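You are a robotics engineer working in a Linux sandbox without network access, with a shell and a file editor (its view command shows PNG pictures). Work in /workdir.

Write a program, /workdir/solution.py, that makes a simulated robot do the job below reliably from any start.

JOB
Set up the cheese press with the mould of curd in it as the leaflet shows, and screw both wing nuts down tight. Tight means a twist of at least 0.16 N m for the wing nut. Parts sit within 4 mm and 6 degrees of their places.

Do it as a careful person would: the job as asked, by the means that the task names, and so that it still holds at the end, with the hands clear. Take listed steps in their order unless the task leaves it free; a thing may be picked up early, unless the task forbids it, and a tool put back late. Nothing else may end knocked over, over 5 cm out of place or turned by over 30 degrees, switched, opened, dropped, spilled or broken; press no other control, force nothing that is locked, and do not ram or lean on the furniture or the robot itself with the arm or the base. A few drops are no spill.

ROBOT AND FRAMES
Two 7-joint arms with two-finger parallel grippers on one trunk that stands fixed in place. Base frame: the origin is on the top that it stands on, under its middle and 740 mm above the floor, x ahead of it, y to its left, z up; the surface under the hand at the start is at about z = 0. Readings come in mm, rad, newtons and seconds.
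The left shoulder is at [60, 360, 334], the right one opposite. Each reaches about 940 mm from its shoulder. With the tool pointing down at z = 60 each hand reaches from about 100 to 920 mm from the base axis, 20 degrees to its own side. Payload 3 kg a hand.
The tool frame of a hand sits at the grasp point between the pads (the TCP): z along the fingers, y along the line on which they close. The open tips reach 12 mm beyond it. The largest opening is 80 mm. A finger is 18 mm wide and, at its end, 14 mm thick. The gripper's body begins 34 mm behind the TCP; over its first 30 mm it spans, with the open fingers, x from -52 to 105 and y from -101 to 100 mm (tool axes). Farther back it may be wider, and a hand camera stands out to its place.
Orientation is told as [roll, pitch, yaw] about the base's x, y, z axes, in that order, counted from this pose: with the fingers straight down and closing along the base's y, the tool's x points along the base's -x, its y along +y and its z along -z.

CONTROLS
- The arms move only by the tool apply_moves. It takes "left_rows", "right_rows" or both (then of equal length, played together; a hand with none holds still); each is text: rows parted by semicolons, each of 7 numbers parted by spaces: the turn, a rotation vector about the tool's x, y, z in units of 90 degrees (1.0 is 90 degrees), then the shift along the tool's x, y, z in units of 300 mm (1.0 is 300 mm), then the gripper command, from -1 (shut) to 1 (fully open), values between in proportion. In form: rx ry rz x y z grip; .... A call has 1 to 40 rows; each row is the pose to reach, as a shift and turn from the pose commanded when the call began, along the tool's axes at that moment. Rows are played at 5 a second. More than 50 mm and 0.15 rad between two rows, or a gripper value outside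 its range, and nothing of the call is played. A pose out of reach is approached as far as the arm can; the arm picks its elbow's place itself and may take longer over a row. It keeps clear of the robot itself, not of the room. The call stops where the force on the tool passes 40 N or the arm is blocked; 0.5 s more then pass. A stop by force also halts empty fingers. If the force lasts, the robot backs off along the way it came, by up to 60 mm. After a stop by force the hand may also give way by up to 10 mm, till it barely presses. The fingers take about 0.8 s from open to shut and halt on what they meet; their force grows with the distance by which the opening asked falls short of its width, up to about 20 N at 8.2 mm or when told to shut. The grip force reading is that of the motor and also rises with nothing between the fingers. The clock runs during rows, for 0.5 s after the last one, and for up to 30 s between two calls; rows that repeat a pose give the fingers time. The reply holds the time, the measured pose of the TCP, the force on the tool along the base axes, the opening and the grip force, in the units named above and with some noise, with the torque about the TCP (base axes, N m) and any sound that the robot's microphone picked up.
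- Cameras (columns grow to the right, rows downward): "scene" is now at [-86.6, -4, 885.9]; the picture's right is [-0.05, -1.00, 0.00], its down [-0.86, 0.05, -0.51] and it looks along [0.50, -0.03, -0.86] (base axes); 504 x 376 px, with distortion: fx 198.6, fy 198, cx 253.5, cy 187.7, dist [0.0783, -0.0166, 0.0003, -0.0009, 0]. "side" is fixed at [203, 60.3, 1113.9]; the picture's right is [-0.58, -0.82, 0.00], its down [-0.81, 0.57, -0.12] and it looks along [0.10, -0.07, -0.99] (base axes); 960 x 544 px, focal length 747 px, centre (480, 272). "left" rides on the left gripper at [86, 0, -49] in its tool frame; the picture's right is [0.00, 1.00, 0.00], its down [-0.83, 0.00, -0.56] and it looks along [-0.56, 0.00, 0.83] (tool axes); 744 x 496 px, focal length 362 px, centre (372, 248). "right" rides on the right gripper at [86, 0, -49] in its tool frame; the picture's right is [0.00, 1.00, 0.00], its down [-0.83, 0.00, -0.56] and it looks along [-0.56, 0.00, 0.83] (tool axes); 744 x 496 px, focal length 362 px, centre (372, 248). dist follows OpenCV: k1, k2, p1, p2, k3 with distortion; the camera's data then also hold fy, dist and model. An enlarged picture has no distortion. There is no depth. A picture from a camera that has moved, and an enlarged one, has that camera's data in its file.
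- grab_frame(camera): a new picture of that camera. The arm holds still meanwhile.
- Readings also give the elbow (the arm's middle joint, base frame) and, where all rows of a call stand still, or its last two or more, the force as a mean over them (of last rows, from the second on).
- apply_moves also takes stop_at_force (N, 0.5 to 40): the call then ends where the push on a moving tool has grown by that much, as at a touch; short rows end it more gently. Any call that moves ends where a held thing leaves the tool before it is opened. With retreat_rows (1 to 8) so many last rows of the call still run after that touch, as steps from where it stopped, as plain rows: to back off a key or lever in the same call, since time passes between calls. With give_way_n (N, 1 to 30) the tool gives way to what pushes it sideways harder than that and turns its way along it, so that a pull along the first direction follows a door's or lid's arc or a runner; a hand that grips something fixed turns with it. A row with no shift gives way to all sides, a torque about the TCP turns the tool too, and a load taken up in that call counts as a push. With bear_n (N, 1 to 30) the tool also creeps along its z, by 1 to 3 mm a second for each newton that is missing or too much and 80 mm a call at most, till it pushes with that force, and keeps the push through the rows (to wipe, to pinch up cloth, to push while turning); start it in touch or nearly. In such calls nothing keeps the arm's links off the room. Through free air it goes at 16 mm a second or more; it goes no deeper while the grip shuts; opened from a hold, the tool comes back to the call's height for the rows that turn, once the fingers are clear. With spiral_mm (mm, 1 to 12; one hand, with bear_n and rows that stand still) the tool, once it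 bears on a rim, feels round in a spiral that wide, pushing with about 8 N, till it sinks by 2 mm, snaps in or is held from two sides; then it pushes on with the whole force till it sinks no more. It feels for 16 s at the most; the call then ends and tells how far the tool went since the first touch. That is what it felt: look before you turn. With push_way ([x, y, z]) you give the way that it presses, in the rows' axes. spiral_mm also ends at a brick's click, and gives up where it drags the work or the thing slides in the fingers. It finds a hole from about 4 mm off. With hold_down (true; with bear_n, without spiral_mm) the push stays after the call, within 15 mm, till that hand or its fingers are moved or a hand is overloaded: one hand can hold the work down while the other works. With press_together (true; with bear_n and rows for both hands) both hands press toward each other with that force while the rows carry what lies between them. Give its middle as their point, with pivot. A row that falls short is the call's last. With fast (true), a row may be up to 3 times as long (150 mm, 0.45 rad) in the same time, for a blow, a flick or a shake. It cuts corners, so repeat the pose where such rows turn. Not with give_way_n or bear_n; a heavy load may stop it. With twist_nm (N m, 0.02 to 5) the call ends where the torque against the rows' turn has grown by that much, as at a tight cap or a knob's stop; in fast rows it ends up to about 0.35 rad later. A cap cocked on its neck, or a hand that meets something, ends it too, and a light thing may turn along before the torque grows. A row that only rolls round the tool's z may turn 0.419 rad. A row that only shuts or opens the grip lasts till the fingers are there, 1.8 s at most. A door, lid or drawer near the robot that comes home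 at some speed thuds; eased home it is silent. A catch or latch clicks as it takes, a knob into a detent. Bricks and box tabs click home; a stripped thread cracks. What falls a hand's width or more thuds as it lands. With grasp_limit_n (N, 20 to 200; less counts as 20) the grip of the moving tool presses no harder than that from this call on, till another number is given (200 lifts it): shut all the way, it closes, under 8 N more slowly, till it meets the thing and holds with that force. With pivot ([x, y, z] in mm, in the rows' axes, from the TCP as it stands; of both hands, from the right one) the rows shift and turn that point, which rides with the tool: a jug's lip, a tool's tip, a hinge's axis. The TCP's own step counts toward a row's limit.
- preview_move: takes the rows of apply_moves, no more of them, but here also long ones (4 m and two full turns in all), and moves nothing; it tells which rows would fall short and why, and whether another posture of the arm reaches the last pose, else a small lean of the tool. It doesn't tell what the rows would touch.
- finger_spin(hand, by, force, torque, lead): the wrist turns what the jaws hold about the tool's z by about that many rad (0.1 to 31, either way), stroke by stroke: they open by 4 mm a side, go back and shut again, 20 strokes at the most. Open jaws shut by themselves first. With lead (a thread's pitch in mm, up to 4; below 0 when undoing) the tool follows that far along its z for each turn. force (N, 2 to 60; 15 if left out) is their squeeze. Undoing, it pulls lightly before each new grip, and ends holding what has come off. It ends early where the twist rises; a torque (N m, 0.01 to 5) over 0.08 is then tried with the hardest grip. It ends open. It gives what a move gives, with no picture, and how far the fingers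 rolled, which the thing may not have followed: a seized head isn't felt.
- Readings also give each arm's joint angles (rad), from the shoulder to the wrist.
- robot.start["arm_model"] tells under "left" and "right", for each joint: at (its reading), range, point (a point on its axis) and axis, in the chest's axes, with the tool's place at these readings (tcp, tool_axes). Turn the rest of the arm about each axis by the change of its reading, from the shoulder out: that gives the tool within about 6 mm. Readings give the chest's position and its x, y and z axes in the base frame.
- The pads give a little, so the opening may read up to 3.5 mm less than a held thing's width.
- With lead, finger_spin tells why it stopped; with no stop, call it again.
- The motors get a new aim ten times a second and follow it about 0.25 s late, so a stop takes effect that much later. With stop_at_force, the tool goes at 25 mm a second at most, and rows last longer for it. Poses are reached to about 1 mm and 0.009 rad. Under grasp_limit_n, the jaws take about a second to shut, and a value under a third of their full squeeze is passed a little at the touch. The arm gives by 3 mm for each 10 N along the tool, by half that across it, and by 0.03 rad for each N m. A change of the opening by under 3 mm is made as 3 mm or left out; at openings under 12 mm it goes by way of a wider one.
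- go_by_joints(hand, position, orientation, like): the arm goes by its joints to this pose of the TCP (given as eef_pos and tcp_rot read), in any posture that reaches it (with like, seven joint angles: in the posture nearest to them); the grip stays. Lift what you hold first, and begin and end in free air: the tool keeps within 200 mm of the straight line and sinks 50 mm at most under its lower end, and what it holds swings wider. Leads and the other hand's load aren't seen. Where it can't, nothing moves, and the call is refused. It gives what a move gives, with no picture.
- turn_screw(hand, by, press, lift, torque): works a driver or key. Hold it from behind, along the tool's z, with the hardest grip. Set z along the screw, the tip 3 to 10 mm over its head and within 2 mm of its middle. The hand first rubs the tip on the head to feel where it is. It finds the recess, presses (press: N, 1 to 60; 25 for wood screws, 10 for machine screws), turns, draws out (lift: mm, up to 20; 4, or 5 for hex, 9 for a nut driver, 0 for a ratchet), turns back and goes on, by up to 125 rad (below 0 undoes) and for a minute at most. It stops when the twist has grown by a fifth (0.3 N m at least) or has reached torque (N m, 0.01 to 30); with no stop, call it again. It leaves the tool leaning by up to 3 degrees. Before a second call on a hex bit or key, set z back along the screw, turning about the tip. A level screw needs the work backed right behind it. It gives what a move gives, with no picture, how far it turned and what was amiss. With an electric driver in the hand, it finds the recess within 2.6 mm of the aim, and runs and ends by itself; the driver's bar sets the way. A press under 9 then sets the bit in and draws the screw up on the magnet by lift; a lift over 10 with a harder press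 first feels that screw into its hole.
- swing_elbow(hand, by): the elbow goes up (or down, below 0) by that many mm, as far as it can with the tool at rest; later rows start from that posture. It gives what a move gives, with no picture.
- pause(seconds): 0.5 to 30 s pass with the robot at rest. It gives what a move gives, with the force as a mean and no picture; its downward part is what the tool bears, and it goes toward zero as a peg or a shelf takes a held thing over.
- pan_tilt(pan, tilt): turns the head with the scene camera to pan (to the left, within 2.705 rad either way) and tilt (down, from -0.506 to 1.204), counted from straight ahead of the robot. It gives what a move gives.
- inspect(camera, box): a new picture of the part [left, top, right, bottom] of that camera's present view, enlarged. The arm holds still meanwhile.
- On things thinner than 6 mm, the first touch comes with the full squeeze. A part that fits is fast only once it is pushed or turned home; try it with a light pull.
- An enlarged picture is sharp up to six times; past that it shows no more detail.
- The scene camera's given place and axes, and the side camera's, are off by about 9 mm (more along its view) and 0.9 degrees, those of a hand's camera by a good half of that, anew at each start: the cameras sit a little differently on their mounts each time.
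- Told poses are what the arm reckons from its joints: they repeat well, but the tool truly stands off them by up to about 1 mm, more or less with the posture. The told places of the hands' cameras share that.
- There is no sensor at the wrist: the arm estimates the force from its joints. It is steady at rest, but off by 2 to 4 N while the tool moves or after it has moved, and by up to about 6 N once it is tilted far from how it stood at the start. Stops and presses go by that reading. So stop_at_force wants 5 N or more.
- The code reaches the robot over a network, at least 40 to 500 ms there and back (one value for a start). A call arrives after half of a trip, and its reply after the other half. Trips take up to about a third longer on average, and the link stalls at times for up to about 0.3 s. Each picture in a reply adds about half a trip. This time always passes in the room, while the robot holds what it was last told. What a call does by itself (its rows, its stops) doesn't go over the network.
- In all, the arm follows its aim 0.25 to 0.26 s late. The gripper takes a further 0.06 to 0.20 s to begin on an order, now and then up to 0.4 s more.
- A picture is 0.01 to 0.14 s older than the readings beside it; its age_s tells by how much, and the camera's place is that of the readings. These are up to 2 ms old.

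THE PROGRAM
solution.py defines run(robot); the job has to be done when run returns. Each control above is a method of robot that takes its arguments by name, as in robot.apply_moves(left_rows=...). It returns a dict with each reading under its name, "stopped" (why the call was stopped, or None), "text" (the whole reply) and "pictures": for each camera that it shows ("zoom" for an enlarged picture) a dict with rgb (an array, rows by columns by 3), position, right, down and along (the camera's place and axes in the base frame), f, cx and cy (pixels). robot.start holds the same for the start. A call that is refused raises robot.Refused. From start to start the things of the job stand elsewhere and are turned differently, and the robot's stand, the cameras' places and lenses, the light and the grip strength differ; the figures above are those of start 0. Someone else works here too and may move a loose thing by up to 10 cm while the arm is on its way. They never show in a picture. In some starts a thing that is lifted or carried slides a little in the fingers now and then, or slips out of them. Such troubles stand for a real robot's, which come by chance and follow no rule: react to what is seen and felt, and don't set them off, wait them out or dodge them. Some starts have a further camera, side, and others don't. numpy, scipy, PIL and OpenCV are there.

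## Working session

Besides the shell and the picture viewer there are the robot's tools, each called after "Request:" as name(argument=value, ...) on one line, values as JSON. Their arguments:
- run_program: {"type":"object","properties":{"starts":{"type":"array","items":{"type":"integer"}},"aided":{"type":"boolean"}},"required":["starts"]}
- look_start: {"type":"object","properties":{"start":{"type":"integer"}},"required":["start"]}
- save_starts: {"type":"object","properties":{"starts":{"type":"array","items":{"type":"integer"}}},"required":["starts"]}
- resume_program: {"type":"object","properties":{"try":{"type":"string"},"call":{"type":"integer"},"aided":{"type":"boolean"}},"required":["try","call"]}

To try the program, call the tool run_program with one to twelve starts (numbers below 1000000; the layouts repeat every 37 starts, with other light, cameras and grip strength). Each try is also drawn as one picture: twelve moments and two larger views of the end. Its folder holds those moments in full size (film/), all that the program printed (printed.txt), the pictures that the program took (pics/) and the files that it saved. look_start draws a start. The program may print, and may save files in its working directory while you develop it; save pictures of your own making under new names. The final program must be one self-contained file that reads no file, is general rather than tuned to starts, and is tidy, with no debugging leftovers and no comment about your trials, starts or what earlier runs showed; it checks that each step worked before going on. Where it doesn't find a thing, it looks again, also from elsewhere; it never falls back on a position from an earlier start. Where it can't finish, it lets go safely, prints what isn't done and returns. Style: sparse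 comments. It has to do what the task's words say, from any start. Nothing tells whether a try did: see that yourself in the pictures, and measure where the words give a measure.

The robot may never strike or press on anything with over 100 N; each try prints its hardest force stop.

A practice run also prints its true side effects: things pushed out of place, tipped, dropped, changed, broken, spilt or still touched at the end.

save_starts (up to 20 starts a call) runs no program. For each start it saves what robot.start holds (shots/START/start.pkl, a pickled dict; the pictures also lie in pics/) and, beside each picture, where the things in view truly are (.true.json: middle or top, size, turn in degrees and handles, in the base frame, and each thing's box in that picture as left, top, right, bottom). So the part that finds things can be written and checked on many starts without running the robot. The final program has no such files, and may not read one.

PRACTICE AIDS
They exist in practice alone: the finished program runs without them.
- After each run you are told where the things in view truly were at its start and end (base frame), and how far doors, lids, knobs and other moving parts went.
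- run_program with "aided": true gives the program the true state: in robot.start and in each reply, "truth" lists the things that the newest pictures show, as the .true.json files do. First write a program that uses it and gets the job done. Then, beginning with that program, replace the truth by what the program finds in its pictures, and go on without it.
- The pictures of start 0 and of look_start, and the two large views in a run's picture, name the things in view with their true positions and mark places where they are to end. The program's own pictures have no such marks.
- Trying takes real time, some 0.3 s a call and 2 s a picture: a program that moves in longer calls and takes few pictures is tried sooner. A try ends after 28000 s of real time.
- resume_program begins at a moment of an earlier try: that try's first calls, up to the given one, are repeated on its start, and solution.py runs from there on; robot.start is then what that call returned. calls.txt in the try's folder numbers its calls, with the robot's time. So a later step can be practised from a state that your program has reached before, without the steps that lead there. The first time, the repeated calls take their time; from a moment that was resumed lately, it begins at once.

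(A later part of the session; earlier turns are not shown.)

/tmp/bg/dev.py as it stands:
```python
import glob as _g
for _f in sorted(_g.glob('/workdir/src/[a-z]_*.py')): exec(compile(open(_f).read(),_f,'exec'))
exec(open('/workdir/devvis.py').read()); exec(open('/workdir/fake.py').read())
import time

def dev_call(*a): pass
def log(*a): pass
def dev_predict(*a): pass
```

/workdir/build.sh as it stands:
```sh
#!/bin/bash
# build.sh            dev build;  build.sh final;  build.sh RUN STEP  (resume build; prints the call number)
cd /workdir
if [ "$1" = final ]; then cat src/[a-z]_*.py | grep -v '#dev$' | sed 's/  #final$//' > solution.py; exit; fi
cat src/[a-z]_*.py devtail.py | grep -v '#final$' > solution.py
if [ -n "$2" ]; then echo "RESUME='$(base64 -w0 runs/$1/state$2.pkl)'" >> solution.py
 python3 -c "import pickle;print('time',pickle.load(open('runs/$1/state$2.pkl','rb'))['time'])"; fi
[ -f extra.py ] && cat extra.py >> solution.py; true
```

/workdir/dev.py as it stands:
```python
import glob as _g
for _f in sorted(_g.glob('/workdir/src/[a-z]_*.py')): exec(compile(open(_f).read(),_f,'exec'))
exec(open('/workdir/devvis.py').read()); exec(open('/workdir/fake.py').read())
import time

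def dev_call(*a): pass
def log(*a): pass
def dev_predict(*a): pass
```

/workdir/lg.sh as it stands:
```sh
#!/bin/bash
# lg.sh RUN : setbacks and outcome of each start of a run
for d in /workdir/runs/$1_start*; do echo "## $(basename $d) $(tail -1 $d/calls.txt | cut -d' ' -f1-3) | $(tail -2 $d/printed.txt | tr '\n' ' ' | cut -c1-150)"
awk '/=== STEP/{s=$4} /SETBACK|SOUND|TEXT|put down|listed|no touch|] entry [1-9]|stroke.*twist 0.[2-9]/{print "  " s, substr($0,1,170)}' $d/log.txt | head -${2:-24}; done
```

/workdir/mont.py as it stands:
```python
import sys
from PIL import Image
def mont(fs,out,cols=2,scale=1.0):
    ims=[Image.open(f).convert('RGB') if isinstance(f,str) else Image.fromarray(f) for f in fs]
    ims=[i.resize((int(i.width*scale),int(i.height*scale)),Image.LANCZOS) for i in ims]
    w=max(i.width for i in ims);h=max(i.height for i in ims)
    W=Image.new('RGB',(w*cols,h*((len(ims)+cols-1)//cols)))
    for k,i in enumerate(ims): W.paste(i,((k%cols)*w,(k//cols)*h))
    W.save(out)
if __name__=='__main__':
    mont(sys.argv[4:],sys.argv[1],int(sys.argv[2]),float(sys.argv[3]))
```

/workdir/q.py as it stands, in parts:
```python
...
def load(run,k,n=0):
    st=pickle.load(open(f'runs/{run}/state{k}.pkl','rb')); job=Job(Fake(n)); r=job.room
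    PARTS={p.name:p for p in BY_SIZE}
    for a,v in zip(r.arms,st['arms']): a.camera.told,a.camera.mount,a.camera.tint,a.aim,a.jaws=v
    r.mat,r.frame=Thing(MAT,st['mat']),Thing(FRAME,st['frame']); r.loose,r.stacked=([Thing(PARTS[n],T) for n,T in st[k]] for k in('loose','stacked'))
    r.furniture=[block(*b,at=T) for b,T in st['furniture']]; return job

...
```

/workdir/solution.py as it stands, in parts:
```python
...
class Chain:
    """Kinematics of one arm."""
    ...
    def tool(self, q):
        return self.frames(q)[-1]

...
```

```bash
cd /workdir; grep -n "STEP 4" -A40 runs/049_start226/log.txt | cut -c1-170; ./lg.sh 049 14 | cut -c1-150
```

```text
120:[528] === STEP 4 pusher
121-[536]   route right 4 2.40 direct 2.20
122-[540]   posture right [ 0.06 -0.03  0.09 -2.08  1.08  2.5  -0.97] got [ 0.12 -0.03  0.03 -2.09  1.08  2.5  -0.98]
123-[542]   posture right [ 0.09  0.25  0.13 -2.48  1.62  3.24 -1.46] got [ 0.15  0.25  0.07 -2.48  1.62  3.23 -1.45]
124-[544]   s59 locate 0.77/83 0.65
125-[546]   s60 locate 0.73/83 0.61
126-[549]   s61 locate 0.73/83 0.62
127-[554]   s62 locate 0.70/78 0.58
128-[557] pick pusher right [ 559.74 -354.49   19.48] tilt 90.00 pitch 66.00
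129-[560] opening 38.40 39.80
130-[564]   s63 hold 0.92/20 0.92 [ 0.08  0.06  0.09  0.   -0.14  0.  ]
131-[564] purchase 164 164
132-[564]   route right 4 2.80 direct 2.50
133-[570]   posture right [-0.72  0.6   1.43 -2.26  1.71  3.14 -0.15] got [-0.55  0.53  1.14 -2.35  1.47  3.18 -0.2 ]
134-[570]   stop go_by_joints the held thing left the tool; the commanded pose i [ 0.  -0.8  1.4] [-0.55  0.53  1.14 -2.35  1.47  3.18 -0.2 ]
135-[570] SETBACK the part slipped out of the fingers
136-[572]   SOUND heard: thud
137-[572]   route right 3 2.30 direct 2.00
138-[579]   s64 press 0.52/434 [-0.19  0.04 -0.   -0.   -0.    0.13]
139-[583]   s65 seated 0.14/124 0.06 [ 4.36 -0.42  2.88 -0.15  0.86 -0.  ]
140-[583] SETBACK the pusher isn't at its seat
141-[595]   posture left [-0.19 -0.25 -0.47 -2.1  -0.21  1.4  -0.08] got [-0.24 -0.25 -0.41 -2.1  -0.21  1.39 -0.09]
142-[600]   posture left [ 0.83 -0.17 -1.33 -1.99  0.19  1.32  0.82] got [ 0.75 -0.13 -1.27 -1.98  0.21  1.31  0.8 ]
143-[612]   posture left [-0.07  0.    0.77 -1.85 -0.11  1.15 -0.12] got [ 0.09  0.01  0.61 -1.85 -0.11  1.15 -0.12]
144-[614]   posture left [-0.62 -0.18  1.29 -1.93  0.16  1.23  0.28] got [-0.56 -0.15  1.24 -1.93  0.14  1.23  0.31]
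145-[635]   posture right [-0.03 -0.03 -0.37 -1.97  0.28  1.13  0.2 ] got [-0.12 -0.02 -0.29 -1.97  0.28  1.13  0.19]
146-[640] listed [('wooden bar', [374.0, 211.0, 31.0]), ('metal bar', [373.0, -125.0, 26.0]), ('washer', [411.0, -317.0, 24.0]), ('washer', [305.0, -317.0, 24.0]), ('wash
147-[640] SETBACK the pusher isn't to be found
148-[700] listed [('wooden bar', [374.0, 211.0, 32.0]), ('metal bar', [373.0, -125.0, 26.0]), ('washer', [359.0, -317.0, 23.0]), ('washer', [412.0, -318.0, 23.0]), ('wash
149-[700] SETBACK the pusher isn't to be found
150-[720]   s66 press 0.51/432 [-0.04  0.21 -0.   -0.   -0.    0.04]
151-[724]   s67 seated 0.11/126 0.04 [ 0.71 -1.03  0.21  0.16 -1.42 -0.  ]
152-[724] SETBACK the pusher isn't at its seat
153-[778] listed [('wooden bar', [374.0, 211.0, 31.0]), ('metal bar', [373.0, -125.0, 26.0]), ('washer', [411.0, -317.0, 23.0]), ('washer', [358.0, -317.0, 23.0]), ('wash
154-[778] SETBACK the pusher isn't to be found
155-[799]   s68 press 0.52/432 [ 0.07 -0.02 -0.   -0.   -0.   -0.01]
156-[804]   s69 seated 0.14/131 0.05 [ 0.5  -1.46  0.67  2.24 -0.66  0.04]
157-[804] SETBACK the pusher isn't at its seat
158-[818]   posture left [ 0.83 -0.17 -1.33 -1.99  0.19  1.32  0.82] got [ 0.76 -0.13 -1.28 -1.98  0.21  1.31  0.8 ]
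159-[828]   posture left [-0.08  0.01  0.78 -1.85 -0.11  1.15 -0.12] got [ 0.06  0.    0.64 -1.85 -0.11  1.15 -0.13]
160-[830]   posture left [-0.62 -0.18  1.29 -1.93  0.16  1.23  0.28] got [-0.56 -0.16  1.25 -1.93  0.15  1.23  0.3 ]
## 049_start222 1100 1654.9 s | The press is set up and tight. 
  1 [157] SETBACK the drain plate is no longer where it was
  1 [205] listed [('mould', [472.0, -225.0, 54.0]), ('drain plate', [365.0, 331.0, 23.0]), ('follower', [285.0, -220.0, 25.0]), ('wooden bar', [380.0,
  6 [618] entry 1 [0.54 0.84 0.  ] -0.01 True
  6 [623] entry 2 [-0.46  0.89  0.  ] -7.92 False
  8 [730] entry 1 [0.86 1.35 0.  ] 1.22 True
  8 [734] entry 2 [-0.73  1.42  0.  ] 1.30 True
  8 [739] entry 3 [-1.6   0.08  0.  ] -7.90 False
  12 [951]   TEXT ["left hand out of reach, approached as far as the arm can: row 3 (row 3: the arm would meet the robot's body; short by 4.0 mm and 0
  12 [951] SETBACK the left arm stopped: it fell short
  15 [1340] stroke 0.08 wound 31.68 twist 0.29
  16 [1568] stroke 0.08 wound 31.60 twist 0.24
  17 [1618] stroke 0.32 wound 32.00 twist 0.72
  18 [1647] stroke 0.32 wound 32.08 twist 0.81
## 049_start223 1077 1668.9 s | The press is set up and tight. 
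  9 [696] SETBACK the left arm doesn't get to where it should
  9 [713] put down spring [439.57 320.15  21.45] [0.84 0.54 0.01]
  11 [892] entry 1 [0.54 0.84 0.  ] -0.44 True
  11 [897] entry 2 [-0.46  0.89  0.  ] -7.58 False
  14 [1064] put down wing nut [439.74 339.87  24.15] [-0.1   0.37  0.92]
  15 [1356] stroke 0.08 wound 31.52 twist 0.21
  15 [1363] stroke 0.08 wound 31.60 twist 0.21
  15 [1369] stroke 0.08 wound 31.68 twist 0.25
  16 [1589] stroke 0.08 wound 31.68 twist 0.24
  16 [1596] stroke 0.08 wound 31.76 twist 0.70
  18 [1662] stroke 0.32 wound 32.08 twist 0.80
## 049_start224 1073 1753.6 s | The press is set up and tight. 
  12 [933] entry 1 [0.54 0.84 0.  ] -8.40 False
  13 [978] put down wing nut [419.17 339.56  24.15] [0. 0. 1.]
  14 [1116] put down wing nut [418.79 339.95  23.22] [ 0.37  0.93 -0.  ]
  14 [1172] put down wing nut [479.13 299.81  24.15] [0.11 0.37 0.92]
  15 [1450] stroke 1.36 wound 31.52 twist 0.20
  15 [1457] stroke 0.08 wound 31.60 twist 0.27
  16 [1666] stroke 1.52 wound 31.44 twist 0.20
  16 [1676] stroke 0.24 wound 31.68 twist 0.28
  17 [1706] stroke 0.32 wound 31.92 twist 0.28
  18 [1743] stroke 0.32 wound 32.00 twist 0.56
## 049_start225 1065 1873.5 s | The press is set up and tight. 
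  8 [804] entry 1 [0.86 1.35 0.  ] -8.25 False
  14 [1208] put down wing nut [388.36 270.79  24.15] [0. 0. 1.]
  15 [1529] stroke 1.04 wound 31.52 twist 0.24
  16 [1785] stroke 1.68 wound 31.60 twist 0.23
  16 [1792] stroke 0.08 wound 31.68 twist 0.32
  17 [1828] stroke 0.32 wound 32.08 twist 0.68
  18 [1865] stroke 0.32 wound 32.00 twist 0.64
## 049_start226 774 1493.7 s | Stopped: the pusher isn't to be found. Not done: put in the pusher, put in the wooden bar, put in the washer, put in th
  0 [131] SETBACK the whey dish doesn't go down to its seat
  0 [172] entry 1 [0.86 1.35 0.  ] 1.93 True
  0 [177] entry 2 [-0.73  1.42  0.  ] 0.37 True
  0 [182] entry 3 [-1.6   0.08  0.  ] 0.35 True
  0 [187] entry 4 [-0.86 -1.35  0.  ] 0.36 True
  0 [192] entry 5 [ 0.73 -1.42  0.  ] 0.15 True
  0 [196] entry 6 [ 1.6  -0.08  0.  ] -0.04 True
  0 [198] SETBACK the whey dish doesn't go down to its seat
  0 [222] put down whey dish [314.93 323.56  24.  ] [0.   0.01 1.  ]
  4 [570] SETBACK the part slipped out of the fingers
  4 [572]   SOUND heard: thud
  4 [583] SETBACK the pusher isn't at its seat
  4 [640] listed [('wooden bar', [374.0, 211.0, 31.0]), ('metal bar', [373.0, -125.0, 26.0]), ('washer', [411.0, -317.0, 24.0]), ('washer', [305.0, -3
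  4 [640] SETBACK the pusher isn't to be found
## 049_start227 1151 1762.5 s | The press is set up and tight. 
  12 [867]   TEXT ["left hand out of reach, approached as far as the arm can: row 4 (row 4: the arm would meet the robot's body; short by 3.0 mm and 0
  12 [867] SETBACK the left arm stopped: it fell short
  14 [1014] SETBACK the part slipped out of the fingers
  14 [1025] SETBACK the wing nut isn't at its seat
  14 [1066] listed [('wing nut', [496.0, 485.0, 12.0])]
  14 [1100] SETBACK the part slipped out of the fingers
  14 [1114] SETBACK the wing nut isn't at its seat
  14 [1150] listed [('wing nut', [512.0, 479.0, 12.0])]
  14 [1194] put down wing nut [419.28 121.15  24.15] [-0.  0.  1.]
  15 [1467] stroke 1.04 wound 31.52 twist 0.21
  15 [1476] stroke 0.16 wound 31.68 twist 0.61
  16 [1693] stroke 2.32 wound 31.76 twist 0.80
  17 [1723] stroke 0.32 wound 32.00 twist 0.67
  18 [1752] stroke 0.32 wound 32.08 twist 0.63
## 049_start228 1206 1885.0 s | The press is set up and tight. 
  8 [633] SETBACK the spring has moved
  9 [748] put down spring [ 419.13 -139.97   21.49] [0.3  0.95 0.  ]
  11 [911] entry 1 [0.54 0.84 0.  ] -8.04 False
  12 [960] entry 1 [0.54 0.84 0.  ] -7.97 False
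  13 [1003] SETBACK the part slipped out of the fingers
  13 [1025] SETBACK the wing nut isn't at its seat
  13 [1070] listed [('wing nut', [528.0, 550.0, 24.0]), ('wing nut', [436.0, 546.0, 21.0])]
  13 [1140] put down wing nut [439.1  420.8   21.38] [-0.23  0.97 -0.  ]
  13 [1191] put down wing nut [379.06 640.81  12.15] [-0.11  0.37  0.92]
  14 [1281] SETBACK the wing nut is no longer where it was
  14 [1323] listed [('wing nut', [483.0, 482.0, 24.0])]
  15 [1594] stroke 0.08 wound 31.44 twist 0.20
  15 [1602] stroke 0.16 wound 31.60 twist 0.21
  15 [1609] stroke 0.08 wound 31.68 twist 0.37
## 049_start229 1254 2085.6 s | The press is set up and tight. 
  3 [338] SETBACK the follower has moved
  4 [444] SETBACK the part slipped out of the fingers
  4 [458] SETBACK the pusher isn't at its seat
  4 [512] listed [('wooden bar', [324.0, 173.0, 31.0]), ('metal bar', [320.0, -163.0, 26.0]), ('pusher', [339.0, -613.0, 20.0]), ('washer', [250.0, -3
  4 [540] SETBACK the way to the pusher isn't free
  10 [1046]   SOUND heard: thud
  10 [1046] SETBACK the part slipped out of the fingers
  10 [1071] SETBACK the metal bar isn't at its seat
  10 [1117] listed [('metal bar', [321.0, -158.0, 26.0]), ('washer', [304.0, -355.0, 24.0]), ('washer', [198.0, -354.0, 24.0]), ('wing nut', [437.0, 3
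  14 [1431] put down wing nut [384.85 284.19  24.15] [-0.11  0.38  0.92]
  15 [1752] stroke 0.08 wound 31.68 twist 0.30
  16 [1974] stroke 1.28 wound 31.44 twist 0.21
  16 [1988] stroke 0.08 wound 31.60 twist 0.23
  16 [1996] stroke 0.08 wound 31.68 twist 0.30
```

```bash
cd /workdir; awk '$2>556 && $2<575' runs/049_start226/calls.txt | cut -c1-260; echo; sed -n 1,48p runs/049_start226/log.txt | grep -v posture | cut -c1-140; echo; grep -h -B7 "slipped out" runs/049_start229/log.txt | grep -v posture| cut -c1-150
```

```text
289 556.8 s apply_moves
290 558.8 s apply_moves
291 559.9 s apply_moves
292 561.9 s apply_moves
293 563.8 s apply_moves
294 564.1 s inspect
295 568.2 s go_by_joints
296 570.4 s go_by_joints
297 572.3 s apply_moves
298 574.0 s go_by_joints

[46] === STEP 0 whey dish
[73]   route right 4 2.30 direct 2.20
[80]   s1 locate 0.56/227 0.51
[84]   s2 locate 0.62/221 0.58
[86]   s3 locate 0.51/163 0.45
[92]   s4 locate 0.51/149 0.41
[95] pick whey dish right [299.48 328.02  23.85] tilt 0.00 pitch 0.00
[98] opening 4.30 4
[102]   s5 hold 0.75/47 0.51 [-0.17 -0.55 -3.68 -1.33 -2.02 -0.04]
[102] purchase 152 126
[106]   s6 press 0.66/204 [ 0.09 -0.19 -0.   -0.    0.    0.11]
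[110]   s7 hold 0.69/47 0.69 [ 0.08 -0.06 -0.08  0.06 -0.09  0.  ]
[110]   s8 guide 0.48/1380 [-0.23 -0.33  1.41  0.    0.    0.  ]
[124]   s9 hold 0.77/47 0.77 [-0.01 -0.07 -0.03  0.06 -0.07  0.  ]
[129]   stop apply_moves the force on the tool changed by as much as was as [-0.5 -2.  -0.2]
[129] entry 0 [0. 0. 0.] -0.29 True
[129]   s10 hold 0.77/47 0.77 [-0.05  0.03 -0.08 -0.17  0.   -0.01]
[131]   stop apply_moves the force on the tool changed by as much as was as [ 0.1 -1.3 -1. ]
[131] height whey dish 4.68 entry 5.40 drop 0.00
[131] SETBACK the whey dish doesn't go down to its seat
[142]   s11 hold 0.70/48 0.70 [ 0.1   0.08 -0.01  0.06 -0.38  0.01]
[145]   s12 press 0.64/192 [-0.07 -0.01 -0.   -0.    0.   -0.09]
[149]   s13 hold 0.71/48 0.71 [-0.05 -0.11 -0.06  0.1  -0.13  0.01]
[149]   s14 guide 0.47/1337 [0.03 0.15 0.57 0.   0.   0.  ]
[163]   s15 hold 0.77/48 0.77 [ 0.09 -0.03 -0.05  0.01  0.01  0.  ]
[168]   stop apply_moves the force on the tool changed by as much as was as [-0.1  0.1 -0.1]
[168] entry 0 [0. 0. 0.] 0.64 True
[168]   s16 hold 0.75/48 0.75 [-0.07  0.07 -0.05 -0.25 -0.03 -0.01]
[172]   stop apply_moves the force on the tool changed by as much as was as [-0.4 -1.4 -1.2]
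[172] entry 1 [0.86 1.35 0.  ] 1.93 True
[177]   stop apply_moves the force on the tool changed by as much as was as [-0.5 -2.4 -0.1]
[177] entry 2 [-0.73  1.42  0.  ] 0.37 True
[182]   stop apply_moves the force on the tool changed by as much as was as [ 0.6 -2.7  0.3]
[182] entry 3 [-1.6   0.08  0.  ] 0.35 True
[182]   s17 hold 0.80/48 0.80 [-0.06 -0.   -0.    0.04 -0.46  0.01]
[187]   stop apply_moves the force on the tool changed by as much as was as [ 0.5 -0.8 -0.5]
[187] entry 4 [-0.86 -1.35  0.  ] 0.36 True
[192]   stop apply_moves the force on the tool changed by as much as was as [ 0.9  0.1 -0.3]
[192] entry 5 [ 0.73 -1.42  0.  ] 0.15 True
[196]   stop apply_moves the force on the tool changed by as much as was as [ 0.5 -0.6 -0.5]
[196] entry 6 [ 1.6  -0.08  0.  ] -0.04 True
[196]   s18 hold 0.80/48 0.80 [ 0.12  0.05  0.02 -0.02 -0.49  0.01]
[198]   stop apply_moves the force on the tool changed by as much as was as [-1.  -1.2 -0.2]
[198] height whey dish 5.15 entry 5.40 drop 0.00
[198] SETBACK the whey dish doesn't go down to its seat
[219]   stop apply_moves the force on the tool changed by as much as was as [-0.1 -0.9  0. ]

[435] pick pusher right [ 339.67 -450.57   19.54] tilt 90.00 pitch -40.00
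[437] opening 39.10 39.80
[441]   s50 hold 0.80/42 0.80 [ 0.21 -0.19  0.09 -0.01  0.39  0.01]
[441] purchase 165 164
[441]   route right 3 2.00 direct 1.50
[444]   stop go_by_joints the held thing left the tool; the commanded pose i [1.3 2.3 0.4] [-0.2   0.1  -0.2  -2.54  0.67  1.88 -0.06]
[444] SETBACK the part slipped out of the fingers
--
[1040] opening 27.90 28
[1043]   s124 hold 0.75/49 0.75 [ 0.25 -0.11  0.23  0.16 -0.61 -0.08]
[1043] purchase 108 110
[1043]   route right 4 2.40 direct 1.10
[1046]   stop go_by_joints the held thing left the tool; the commanded pose i [ 0.7  1.  -1. ] [-1.27  0.48  1.76 -2.65 -0.22  2.09  0.78]
[1046]   SOUND heard: thud
[1046] SETBACK the part slipped out of the fingers
```

```bash
cd /workdir; cat q.py | head -30; cat > /tmp/w.py <<'EOF'
import sys,pickle; sys.path.insert(0,'/workdir')
import numpy as np
import solution as S
st=pickle.load(open('runs/049_start226/state4.pkl','rb'))
ch=S.Chain('right',st['start'])
for q in ([0.15,0.25,0.07,-2.48,1.62,3.23,-1.45],[-0.55,0.53,1.14,-2.35,1.47,3.18,-0.2],[-0.72,0.6,1.43,-2.26,1.71,3.14,-0.15],[-0.2,0.1,-0.2,-2.54,0.67,1.88,-0.06],[-1.27,0.48,1.76,-2.65,-0.22,2.09,0.78]):
    T=ch.tool(np.array(q)); print(T[:3,3].round(),T[:3,2].round(2),T[:3,1].round(2))
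EOF
python3 /tmp/w.py; grep -h -B1 "slipped out" runs/04[4-9]*/log.txt | grep "stop " | awk '{print $3}' | sort | uniq -c; ls runs/049_start226 | head -8; ls runs/049_start226/film runs/049_start226/pics | head -24
```

```text
exec(open('dev.py').read())
def load(run,k,n=0):
    st=pickle.load(open(f'runs/{run}/state{k}.pkl','rb')); job=Job(Fake(n)); r=job.room
    PARTS={p.name:p for p in BY_SIZE}
    for a,v in zip(r.arms,st['arms']): a.camera.told,a.camera.mount,a.camera.tint,a.aim,a.jaws=v
    r.mat,r.frame=Thing(MAT,st['mat']),Thing(FRAME,st['frame']); r.loose,r.stacked=([Thing(PARTS[n],T) for n,T in st[k]] for k in('loose','stacked'))
    r.furniture=[block(*b,at=T) for b,T in st['furniture']]; return job

from PIL import Image
def pitch(g): return int(round(np.degrees(np.arcsin(np.clip(g.T[2,0],-1,1)))))
def getview(job,run,name,side,opening=60):
    f=glob.glob(f'runs/{run}/pics/{name:03d}_*.json')[0]; p=json.load(open(f)); p['rgb']=np.array(Image.open(f[:-4]+'png').convert('RGB'))
    arm=job.room.arms[side=='right']; tool=camera_pose(p)@inv(arm.camera.told)
    return View(p,tool,arm.camera,[Thing(fingers(opening),tool)])
def draw(view,thing,others=()):
    im=view.rgb.copy(); uv=edge_points(thing.model,thing.T,view,others,(0.35*thing.model.reach**.62+.3)/2.5)[0]
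    for p in uv: cv2.circle(im,tuple((p*16).astype(int)),20,(0,255,255),-1,cv2.LINE_AA,4)
    return im
from mont import mont
def why(r,th,holds,arms=None):
    near=r.fixtures(th)+[th]; P=Planner(r)
    for g in holds:
        G,c=grasp_poses(th,g.entry)
        if not len(G): continue
        sp=hand_clearance(near,G,g.wide); b=sp.argmax(); s=f"p{pitch(g)} w{g.width} at{g.T[:3,3].round(0)} n{len(G)} hand {sp.max():.1f} "
        if sp.max()<=0:
            if sp.max()>-4: print(s,[getattr(t.model,'name','blk%d'%i) for i,t in enumerate(near) if hand_clearance([t],G[[b]],g.wide)[0]<0])
            continue
        for a in arms or r.arms:
            q,i=a.chain.postures(G[sp>0],.09,.11)
[ 533. -360.  115.] [ 0.4   0.01 -0.92] [-0.03  1.    0.  ]
[532. -93. 144.] [ 0.27  0.57 -0.77] [0.69 0.45 0.57]
[535. -24. 235.] [ 0.3   0.75 -0.58] [0.79 0.14 0.59]
[ 399. -392.  149.] [-0.24  0.73 -0.64] [0.77 0.54 0.33]
[ 315. -156.  166.] [-0.49 -0.01 -0.87] [ 0.    1.   -0.01]
     11 apply_moves
      4 go_by_joints
calls.txt
film
film.png
log.txt
pics
printed.txt
s001.jpg
s002.jpg
runs/049_start226/film:
00_0s.png
01_36s.png
02_110s.png
03_171s.png
04_244s.png
05_341s.png
06_534s.png
07_734s.png
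08_919s.png
09_1082s.png
10_1336s.png
11_1494s.png

runs/049_start226/pics:
000_left.json
000_left.png
000_right.json
000_right.png
000_scene.json
000_scene.png
000_side.json
000_side.png
007_left.json
```

View /workdir/runs/049_start226/film.png

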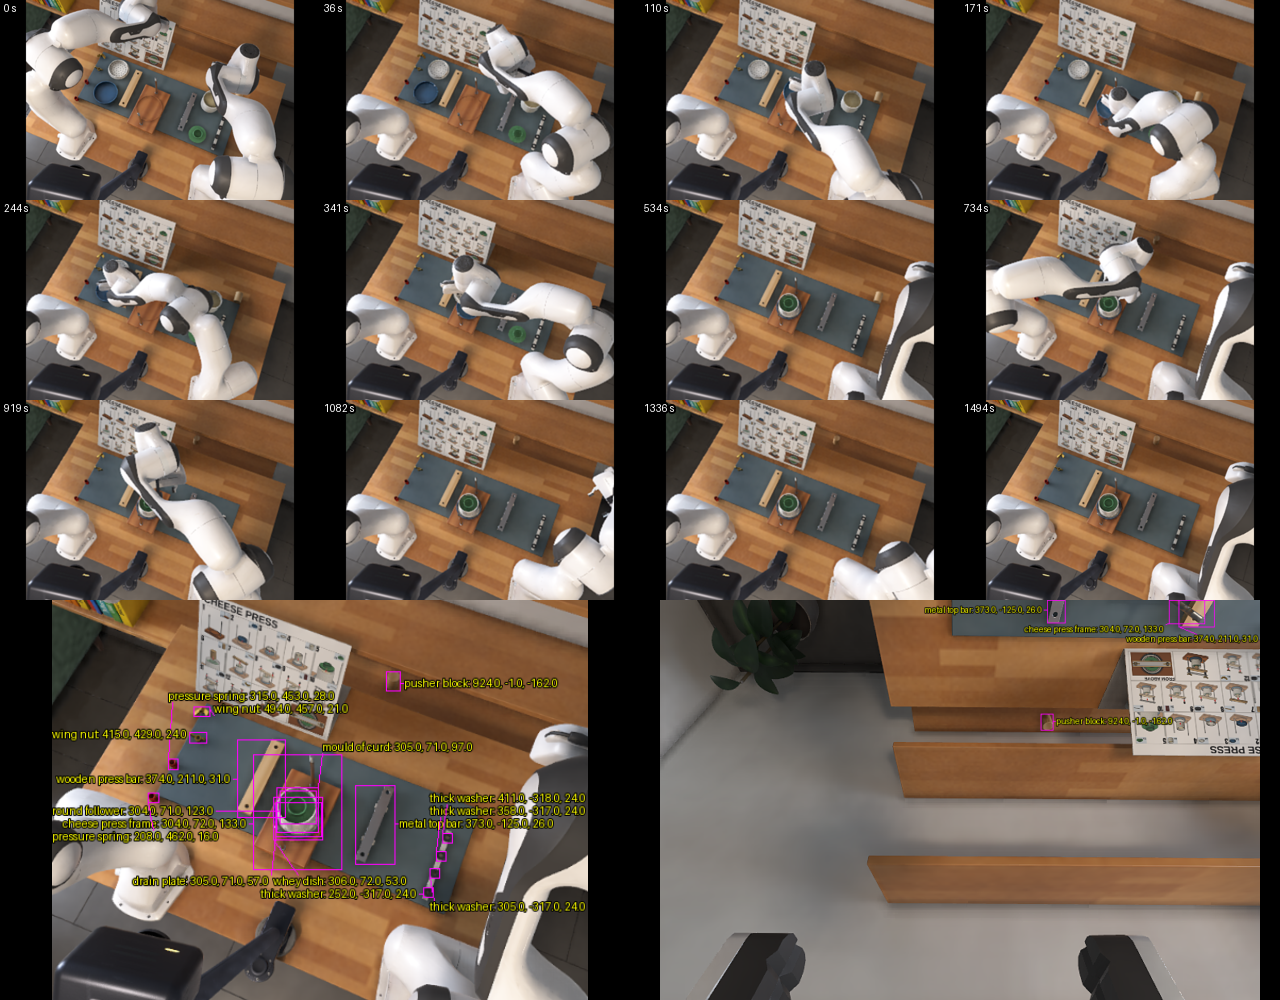

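```bash
cd /workdir; ./build.sh final; python3 /tmp/lint.py; awk 'length>120' solution.py | wc -l; grep -n "#" solution.py | grep -v "^[0-9]*:# ---" | cut -c1-140; sed -n 1,22p solution.py; tail -14 solution.py; cp solution.py /tmp/final_v1.py; md5sum solution.py; python3 -c "
import random
r=random.SystemRandom(); out=[]
while len(out)<12:
    s=r.randrange(1000,999999)
    if all(s%37!=o%37 for o in out): out.append(s)
print(out,[s%37 for s in out])"
```

```text
once: []
undefined: set()
unused in own_edges {'eye'}
attrs never read set()
0
599:# The leaflet's order: each part, its place along the frame, and how far above its foot the next one sits.
608:# Hue (degrees), saturation and lightness beside the mat's, then the spread across the hue, along it and in lightness.
993:    # A coil looks much the same one turn higher up, but it can't float.
1027:# Spheres (x, y, z, radius) that cover each link of the right arm, in its own frame. The left arm is its mirror image.
1051:# The robot itself keeps these spheres on a hand off the arms' feet, so a third of the usual margins will do for them.
1212:    # Checks
1299:    # Motions
1468:# Where the left camera stands and looks (x, y) during a survey, and its roll; mirrored on the right.
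1955:    # Taking a part
2091:    # Putting it into the press
2167:            # The mould draws the parts under it to the middle, so that their play doesn't add up.
2277:    # Keeping track
"""Sets up the cheese press as the leaflet shows and tightens both wing nuts.

Lengths are in mm, poses are 4x4 matrices in the base frame.
"""
import itertools
from contextlib import suppress

import cv2
import numpy as np
from scipy import ndimage
from scipy.linalg import block_diag
from scipy.spatial.distance import cdist
from scipy.spatial.transform import Rotation

PI = np.pi
EX, EY, EZ = np.eye(3)
DOWN = np.diag([-1.0, 1.0, -1.0])


class Failed(Exception):
    """The job can't be finished."""

    def left_to_do(self):
        return ([f"put in the {part.name}" for part, _, _ in STEPS[len(self.room.stacked):]]
                + ["tighten a wing nut"] * (2 - self.rounds))


def run(robot):
    job = Job(robot)
    try:
        job.run()
    except Failed as failure:
        print(f"Stopped: {failure}.")
    for arm in sorted(job.room.arms, key=lambda arm: not arm.held):
        job.wind_up(arm)
    print("Not done: " + ", ".join(job.left_to_do()) + "." if job.left_to_do() else "The press is set up and tight.")
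5dfd6a68dafdd08a901e814e1f172253  solution.py
[686692, 678337, 381408, 596484, 666617, 861852, 506466, 95671, 632972, 872568, 659709, 829197] [9, 16, 12, 7, 25, 11, 10, 26, 13, 34, 36, 27]
```

Request:
run_program(starts=[686692,678337,381408,596484,666617,861852])

```text
start 686692: the program ran to its end; ended at 2036 s after 1319 calls; force stops 0; side effects: none; picture: runs/050_start686692/film.png
truly, at the start (base frame, mm): cheese press frame middle [262.0, -30.0, 135.0], turned -22.0 degrees; whey dish middle [255.0, 275.0, 24.0], turned -90.0 degrees; drain plate middle [412.0, 275.0, 23.0], turned -90.0 degrees; mould of curd middle [422.0, -275.0, 55.0], turned -90.0 degrees; round follower middle [235.0, -270.0, 26.0], turned -90.0 degrees; pusher block middle [419.0, -406.0, 40.0], turned -71.0 degrees; wooden press bar middle [330.0, 158.0, 31.0], turned 0.0 degrees; metal top bar middle [330.0, -178.0, 26.0], turned 0.0 degrees; thick washer middle [210.0, -370.0, 24.0], turned -90.0 degrees; thick washer middle [316.0, -370.0, 24.0], turned -90.0 degrees; pressure spring middle [111.0, 163.0, 16.0], turned -164.0 degrees; thick washer middle [263.0, -370.0, 24.0], turned -90.0 degrees; thick washer middle [369.0, -370.0, 24.0], turned -90.0 degrees; pressure spring middle [265.0, 433.0, 10.0], turned 180.0 degrees; wing nut middle [367.0, 417.0, 10.0], turned 17.0 degrees; wing nut middle [440.0, 377.0, 24.0], turned -90.0 degrees
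truly, at the end (base frame, mm): cheese press frame middle [263.0, -30.0, 135.0], turned -22.0 degrees; whey dish middle [263.0, -31.0, 55.0], turned -110.0 degrees; drain plate middle [262.0, -32.0, 59.0], turned -143.0 degrees; mould of curd middle [262.0, -33.0, 98.0], turned -114.0 degrees; round follower middle [262.0, -32.0, 125.0], turned -97.0 degrees; pusher block middle [262.0, -31.0, 148.0], turned 75.0 degrees; wooden press bar middle [262.0, -30.0, 185.0], turned -22.0 degrees; metal top bar middle [263.0, -30.0, 237.0], turned -22.0 degrees; thick washer middle [351.0, -65.0, 244.0], turned -104.0 degrees; thick washer middle [351.0, -66.0, 197.0], turned -99.0 degrees; pressure spring middle [176.0, 6.0, 217.0], turned 179.0 degrees; thick washer middle [174.0, 5.0, 244.0], turned -158.0 degrees; thick washer middle [174.0, 6.0, 197.0], turned -96.0 degrees; pressure spring middle [350.0, -66.0, 217.0], turned -27.0 degrees; wing nut middle [351.0, -65.0, 262.0], turned -82.0 degrees; wing nut middle [174.0, 5.0, 262.0], turned -97.0 degrees
The press is set up and tight.

start 678337: the program ran to its end; ended at 2097 s after 1273 calls; force stops 0; side effects: none; picture: runs/050_start678337/film.png
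truly, at the start (base frame, mm): cheese press frame middle [318.0, 40.0, 135.0], turned -90.0 degrees; whey dish middle [305.0, 325.0, 24.0], turned -90.0 degrees; drain plate middle [462.0, 325.0, 23.0], turned -90.0 degrees; mould of curd middle [472.0, -225.0, 55.0], turned -90.0 degrees; round follower middle [212.0, -218.0, 23.0], turned -76.0 degrees; pusher block middle [312.0, -413.0, 20.0], turned 1.0 degrees; wooden press bar middle [380.0, 208.0, 31.0], turned 0.0 degrees; metal top bar middle [380.0, -128.0, 26.0], turned 0.0 degrees; thick washer middle [260.0, -320.0, 24.0], turned -90.0 degrees; thick washer middle [366.0, -320.0, 24.0], turned -90.0 degrees; pressure spring middle [177.0, 415.0, 16.0], turned 126.0 degrees; thick washer middle [313.0, -320.0, 24.0], turned -90.0 degrees; thick washer middle [419.0, -320.0, 24.0], turned -90.0 degrees; pressure spring middle [325.0, 430.0, 28.0], turned -90.0 degrees; wing nut middle [409.0, 470.0, 11.0], turned -54.0 degrees; wing nut middle [485.0, 449.0, 22.0], turned 95.0 degrees
truly, at the end (base frame, mm): cheese press frame middle [318.0, 40.0, 135.0], turned -90.0 degrees; whey dish middle [318.0, 40.0, 55.0], turned 119.0 degrees; drain plate middle [317.0, 41.0, 59.0], turned -120.0 degrees; mould of curd middle [317.0, 40.0, 98.0], turned -89.0 degrees; round follower middle [318.0, 40.0, 125.0], turned -135.0 degrees; pusher block middle [318.0, 39.0, 148.0], turned -169.0 degrees; wooden press bar middle [319.0, 40.0, 185.0], turned -90.0 degrees; metal top bar middle [318.0, 40.0, 237.0], turned -90.0 degrees; thick washer middle [318.0, -56.0, 244.0], turned -165.0 degrees; thick washer middle [318.0, -56.0, 197.0], turned -160.0 degrees; pressure spring middle [318.0, -55.0, 217.0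], turned 87.0 degrees; thick washer middle [318.0, 135.0, 244.0], turned -2.0 degrees; thick washer middle [318.0, 135.0, 197.0], turned -100.0 degrees; pressure spring middle [319.0, 134.0, 217.0], turned -133.0 degrees; wing nut middle [318.0, -55.0, 262.0], turned 105.0 degrees; wing nut middle [318.0, 135.0, 262.0], turned 75.0 degrees
The press is set up and tight.

start 381408: the program ran to its end; ended at 1601 s after 1052 calls; force stops 0; side effects: none; picture: runs/050_start381408/film.png
truly, at the start (base frame, mm): cheese press frame middle [268.0, -110.0, 135.0], turned -90.0 degrees; whey dish middle [255.0, 175.0, 24.0], turned -90.0 degrees; drain plate middle [412.0, 175.0, 23.0], turned -90.0 degrees; mould of curd middle [464.0, -374.0, 55.0], turned 151.0 degrees; round follower middle [113.0, -479.0, 14.0], turned -167.0 degrees; pusher block middle [318.0, -519.0, 40.0], turned -177.0 degrees; wooden press bar middle [330.0, 58.0, 31.0], turned 0.0 degrees; metal top bar middle [330.0, -278.0, 26.0], turned 0.0 degrees; thick washer middle [210.0, -470.0, 24.0], turned -90.0 degrees; thick washer middle [316.0, -470.0, 24.0], turned -90.0 degrees; pressure spring middle [146.0, 198.0, 16.0], turned 79.0 degrees; thick washer middle [263.0, -470.0, 24.0], turned -90.0 degrees; thick washer middle [369.0, -470.0, 24.0], turned -90.0 degrees; pressure spring middle [275.0, 280.0, 28.0], turned -90.0 degrees; wing nut middle [370.0, 277.0, 24.0], turned -90.0 degrees; wing nut middle [440.0, 277.0, 24.0], turned -90.0 degrees
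truly, at the end (base frame, mm): cheese press frame middle [268.0, -110.0, 135.0], turned -90.0 degrees; whey dish middle [268.0, -111.0, 55.0], turned -59.0 degrees; drain plate middle [268.0, -113.0, 59.0], turned -41.0 degrees; mould of curd middle [268.0, -114.0, 98.0], turned 96.0 degrees; round follower middle [267.0, -113.0, 125.0], turned -91.0 degrees; pusher block middle [267.0, -113.0, 148.0], turned -107.0 degrees; wooden press bar middle [269.0, -109.0, 185.0], turned -90.0 degrees; metal top bar middle [268.0, -109.0, 237.0], turned 90.0 degrees; thick washer middle [269.0, -205.0, 244.0], turned -103.0 degrees; thick washer middle [268.0, -205.0, 197.0], turned -75.0 degrees; pressure spring middle [269.0, -204.0, 217.0], turned 104.0 degrees; thick washer middle [268.0, -15.0, 244.0], turned 93.0 degrees; thick washer middle [268.0, -14.0, 197.0], turned -118.0 degrees; pressure spring middle [268.0, -15.0, 216.0], turned -153.0 degrees; wing nut middle [268.0, -15.0, 262.0], turned 120.0 degrees; wing nut middle [268.0, -205.0, 262.0], turned -90.0 degrees
The press is set up and tight.

start 596484: the program ran to its end; ended at 1325 s after 774 calls; force stops 0; side effects: none; picture: runs/050_start596484/film.png
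truly, at the start (base frame, mm): cheese press frame middle [260.0, 5.0, 135.0], turned -91.0 degrees; whey dish middle [251.0, 290.0, 24.0], turned -91.0 degrees; drain plate middle [408.0, 288.0, 23.0], turned -91.0 degrees; mould of curd middle [411.0, -262.0, 55.0], turned -91.0 degrees; round follower middle [224.0, -254.0, 26.0], turned -91.0 degrees; pusher block middle [340.0, -450.0, 20.0], turned -2.0 degrees; wooden press bar middle [324.0, 172.0, 31.0], turned -1.0 degrees; metal top bar middle [320.0, -164.0, 26.0], turned -1.0 degrees; thick washer middle [198.0, -354.0, 24.0], turned -91.0 degrees; thick washer middle [304.0, -355.0, 24.0], turned -91.0 degrees; pressure spring middle [119.0, 238.0, 16.0], turned -82.0 degrees; thick washer middle [251.0, -355.0, 24.0], turned -91.0 degrees; thick washer middle [357.0, -356.0, 24.0], turned -91.0 degrees; pressure spring middle [272.0, 395.0, 28.0], turned -91.0 degrees; wing nut middle [389.0, 397.0, 22.0], turned -157.0 degrees; wing nut middle [437.0, 390.0, 24.0], turned -91.0 degrees
truly, at the end (base frame, mm): cheese press frame middle [260.0, 5.0, 135.0], turned -91.0 degrees; whey dish middle [260.0, 4.0, 55.0], turned -31.0 degrees; drain plate middle [261.0, 5.0, 59.0], turned -92.0 degrees; mould of curd middle [261.0, 5.0, 98.0], turned -151.0 degrees; round follower middle [262.0, 6.0, 125.0], turned 164.0 degrees; pusher block middle [262.0, 6.0, 148.0], turned -12.0 degrees; wooden press bar middle [261.0, 6.0, 185.0], turned -91.0 degrees; metal top bar middle [259.0, 5.0, 237.0], turned 89.0 degrees; thick washer middle [259.0, -90.0, 244.0], turned -129.0 degrees; thick washer middle [259.0, -90.0, 197.0], turned -91.0 degrees; pressure spring middle [259.0, -89.0, 217.0], turned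 -1.0 degrees; thick washer middle [261.0, 100.0, 244.0], turned -93.0 degrees; thick washer middle [261.0, 100.0, 197.0], turned -106.0 degrees; pressure spring middle [261.0, 101.0, 217.0], turned -55.0 degrees; wing nut middle [385.0, 284.0, 24.0], turned -165.0 degrees; wing nut middle [261.0, 100.0, 268.0], turned -7.0 degrees
Stopped: the way to the wing nut isn't free.
Not done: put in the wing nut, tighten a wing nut, tighten a wing nut.

start 666617: the program ran to its end; ended at 1847 s after 1103 calls; force stops 0; side effects: none; picture: runs/050_start666617/film.png
truly, at the start (base frame, mm): cheese press frame middle [268.0, -10.0, 135.0], turned -90.0 degrees; whey dish middle [255.0, 275.0, 24.0], turned -90.0 degrees; drain plate middle [412.0, 275.0, 23.0], turned -90.0 degrees; mould of curd middle [422.0, -275.0, 55.0], turned -90.0 degrees; round follower middle [235.0, -270.0, 26.0], turned -90.0 degrees; pusher block middle [529.0, -398.0, 20.0], turned 90.0 degrees; wooden press bar middle [330.0, 158.0, 31.0], turned 0.0 degrees; metal top bar middle [330.0, -178.0, 26.0], turned 0.0 degrees; thick washer middle [210.0, -370.0, 24.0], turned -90.0 degrees; thick washer middle [316.0, -370.0, 24.0], turned -90.0 degrees; pressure spring middle [116.0, 191.0, 16.0], turned 68.0 degrees; thick washer middle [263.0, -370.0, 24.0], turned -90.0 degrees; thick washer middle [369.0, -370.0, 24.0], turned -90.0 degrees; pressure spring middle [267.0, 401.0, 28.0], turned 153.0 degrees; wing nut middle [384.0, 396.0, 22.0], turned -94.0 degrees; wing nut middle [425.0, 421.0, 11.0], turned 90.0 degrees
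truly, at the end (base frame, mm): cheese press frame middle [268.0, -10.0, 135.0], turned -90.0 degrees; whey dish middle [269.0, -9.0, 55.0], turned -45.0 degrees; drain plate middle [268.0, -9.0, 59.0], turned 150.0 degrees; mould of curd middle [268.0, -9.0, 98.0], turned -60.0 degrees; round follower middle [268.0, -8.0, 125.0], turned 164.0 degrees; pusher block middle [268.0, -7.0, 148.0], turned 63.0 degrees; wooden press bar middle [268.0, -9.0, 185.0], turned 90.0 degrees; metal top bar middle [268.0, -10.0, 237.0], turned 90.0 degrees; thick washer middle [268.0, -105.0, 244.0], turned -126.0 degrees; thick washer middle [268.0, -105.0, 197.0], turned -29.0 degrees; thick washer middle [269.0, 85.0, 244.0], turned -114.0 degrees; thick washer middle [268.0, 85.0, 197.0], turned -104.0 degrees; pressure spring middle [268.0, 85.0, 217.0], turned 144.0 degrees; wing nut middle [268.0, 85.0, 262.0], turned -165.0 degrees; wing nut middle [268.0, -105.0, 262.0], turned -60.0 degrees
The press is set up and tight.

start 861852: the program ran to its end; ended at 1671 s after 1134 calls; force stops 0; side effects: none; picture: runs/050_start861852/film.png
truly, at the start (base frame, mm): cheese press frame middle [313.0, -188.0, 133.0], turned 0.0 degrees; whey dish middle [169.0, 205.0, 18.0], turned 35.0 degrees; drain plate middle [462.0, 125.0, 23.0], turned -90.0 degrees; mould of curd middle [472.0, -425.0, 55.0], turned -90.0 degrees; round follower middle [162.0, -507.0, 14.0], turned 104.0 degrees; pusher block middle [345.0, -424.0, 40.0], turned -1.0 degrees; wooden press bar middle [380.0, 8.0, 31.0], turned 0.0 degrees; metal top bar middle [380.0, -328.0, 26.0], turned 0.0 degrees; thick washer middle [260.0, -520.0, 24.0], turned -90.0 degrees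; thick washer middle [366.0, -520.0, 24.0], turned -90.0 degrees; pressure spring middle [187.0, -62.0, 16.0], turned -82.0 degrees; thick washer middle [313.0, -520.0, 24.0], turned -90.0 degrees; thick washer middle [419.0, -520.0, 24.0], turned -90.0 degrees; pressure spring middle [325.0, 230.0, 28.0], turned -90.0 degrees; wing nut middle [401.0, 235.0, 22.0], turned -173.0 degrees; wing nut middle [473.0, 242.0, 22.0], turned 1.0 degrees
truly, at the end (base frame, mm): cheese press frame middle [314.0, -187.0, 133.0], turned -1.0 degrees; whey dish middle [315.0, -186.0, 53.0], turned 152.0 degrees; drain plate middle [314.0, -187.0, 57.0], turned -76.0 degrees; mould of curd middle [312.0, -186.0, 97.0], turned 75.0 degrees; round follower middle [312.0, -187.0, 123.0], turned -107.0 degrees; pusher block middle [312.0, -186.0, 147.0], turned 144.0 degrees; wooden press bar middle [312.0, -187.0, 183.0], turned -1.0 degrees; metal top bar middle [311.0, -187.0, 235.0], turned -1.0 degrees; thick washer middle [216.0, -186.0, 241.0], turned -62.0 degrees; thick washer middle [407.0, -188.0, 197.0], turned -135.0 degrees; thick washer middle [406.0, -188.0, 244.0], turned 66.0 degrees; thick washer middle [217.0, -186.0, 194.0], turned -24.0 degrees; pressure spring middle [407.0, -188.0, 217.0], turned 164.0 degrees; wing nut middle [406.0, -188.0, 262.0], turned -76.0 degrees; wing nut middle [217.0, -186.0, 258.0], turned -120.0 degrees
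The press is set up and tight.
```

```bash
cd /workdir; tail -42 runs/050_start596484/calls.txt | awk '{printf "%s:%s:%s ",$1,$2,substr($4,1,5)}'; echo; ls runs/050_start596484/pics | tail -12 | tr '\n' ' '; echo; grep -A22 "STEP 1 " runs/049_start227/log.txt | grep -v "posture\|locate" | cut -c1-130;  grep -A22 "STEP 2 " runs/049_start227/log.txt | grep -v "posture\|locate" | cut -c1-130; grep -h "centring" runs/04[89]*/log.txt | cut -c1-80
```

```text
733:1277.9:go_by 734:1278.3:inspe 735:1279.6:apply 736:1281.1:go_by 737:1281.5:inspe 738:1282.8:apply 739:1284.3:go_by 740:1284.7:inspe 741:1286.1:apply 742:1287.6:go_by 743:1287.9:inspe 744:1289.3:apply 745:1290.8:go_by 746:1291.2:inspe 747:1292.5:apply 748:1294.0:go_by 749:1294.5:inspe 750:1295.8:apply 751:1297.4:go_by 752:1297.8:inspe 753:1299.2:apply 754:1300.7:go_by 755:1301.1:inspe 756:1302.4:apply 757:1303.9:go_by 758:1304.3:inspe 759:1305.6:apply 760:1307.1:go_by 761:1307.5:inspe 762:1308.9:apply 763:1310.3:go_by 764:1310.7:inspe 765:1312.0:apply 766:1313.5:go_by 767:1313.9:inspe 768:1315.2:apply 769:1316.8:go_by 770:1317.1:inspe 771:1318.5:apply 772:1320.4:go_by 773:1322.4:go_by 774:1324.5:go_by 
812_zoom.json 812_zoom.png 815_zoom.json 815_zoom.png 819_zoom.json 819_zoom.png 822_zoom.json 822_zoom.png 825_zoom.json 825_zoom.png 828_zoom.json 828_zoom.png 
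[136] === STEP 1 drain plate
[158] pick drain plate left [461.86 324.77  23.35] tilt 0.00 pitch 0.00
[165] opening 73.60 73.60
[169]   s15 hold 0.44/212 0.44 [-0.07 -0.24 -0.41  0.   -0.14  0.  ]
[169] purchase 126 126
[169]   route left 5 3.20 direct 2.10
[178]   s16 press 0.58/166 [-0.02  0.43  0.   -0.    0.   -0.  ]
[182]   s17 hold 0.52/212 0.52 [-0.08 -0.07 -0.1   0.32 -0.11  0.  ]
[182]   s18 guide 0.56/721 [ 0.03 -0.2  -0.34 -0.    0.    0.  ]
[194]   s19 hold 0.48/212 0.48 [ 0.05  0.01  0.02 -0.12  0.04 -0.  ]
[198] entry 0 [0. 0. 0.] -8.17 False
[201]   stop apply_moves the force on the tool changed by as much as was as [-0.6 -0.9 -0.2]
[201] height drain plate 1.03 entry 18.30 drop 0.00
[216]   s20 seated 0.66/586 0.58 [-0.07  0.42  0.66 -0.25 -0.02 -0.  ]
[216] === STEP 2 mould
[216] === STEP 2 mould
[235] pick mould left [ 526.48 -246.91   55.1 ] tilt 0.00 pitch 0.00
[242] opening 66.70 65.80
[245]   s25 hold 0.55/143 0.55 [-0.26 -0.26 -0.43 -0.07 -0.15  0.  ]
[245] purchase 171 162
[251]   s26 press 0.60/348 [ 0.56  0.27 -0.   -0.   -0.   -0.  ]
[255]   s27 hold 0.52/143 0.52 [ 0.03 -0.   -0.03 -0.05  0.02 -0.  ]
[255]   s28 guide 0.59/1309 [-0.58  0.01  0.23 -0.   -0.   -0.  ]
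[267]   s29 hold 0.55/143 0.55 [-0.04 -0.03  0.03  0.02 -0.01  0.  ]
[271] entry 0 [0. 0. 0.] -9.53 False
[271] centring [0.56 0.18] [0. 0. 0.]
[274]   stop apply_moves the force on the tool changed by as much as was as [-0.7 -0.1 -0.9]
[274] height mould 0.37 entry 14.10 drop 0.00
[289]   s30 seated 0.57/314 0.53 [-3.16  1.13  0.35 -0.25 -0.02  0.  ]
[289] === STEP 3 follower
[313] centring [-0.39  0.44] [0. 0. 0.]
[257] centring [-0.49  2.03] [0. 0. 0.]
[331] centring [-0.03  0.56] [0. 0. 0.]
[268] centring [-0.72  0.34] [0. 0. 0.]
[287] centring [-0.69  0.36] [0. 0. 0.]
[257] centring [-0.67 -1.15] [0. 0. 0.]
[380] centring [-1.1  -0.62] [0. 0. 0.]
[286] centring [-0.69  1.29] [0. 0. 0.]
[347] centring [0.28 0.19] [0. 0. 0.]
[267] centring [-0.9   1.66] [0. 0. 0.]
[278] centring [-0.28  0.23] [0. 0. 0.]
[314] centring [-0.36 -0.18] [0. 0. 0.]
[434] centring [0.28 0.55] [0. 0. 0.]
[271] centring [0.56 0.18] [0. 0. 0.]
[281] centring [-0.48  0.29] [0. 0. 0.]
[299] centring [ 0.3  -0.05] [0. 0. 0.]
```

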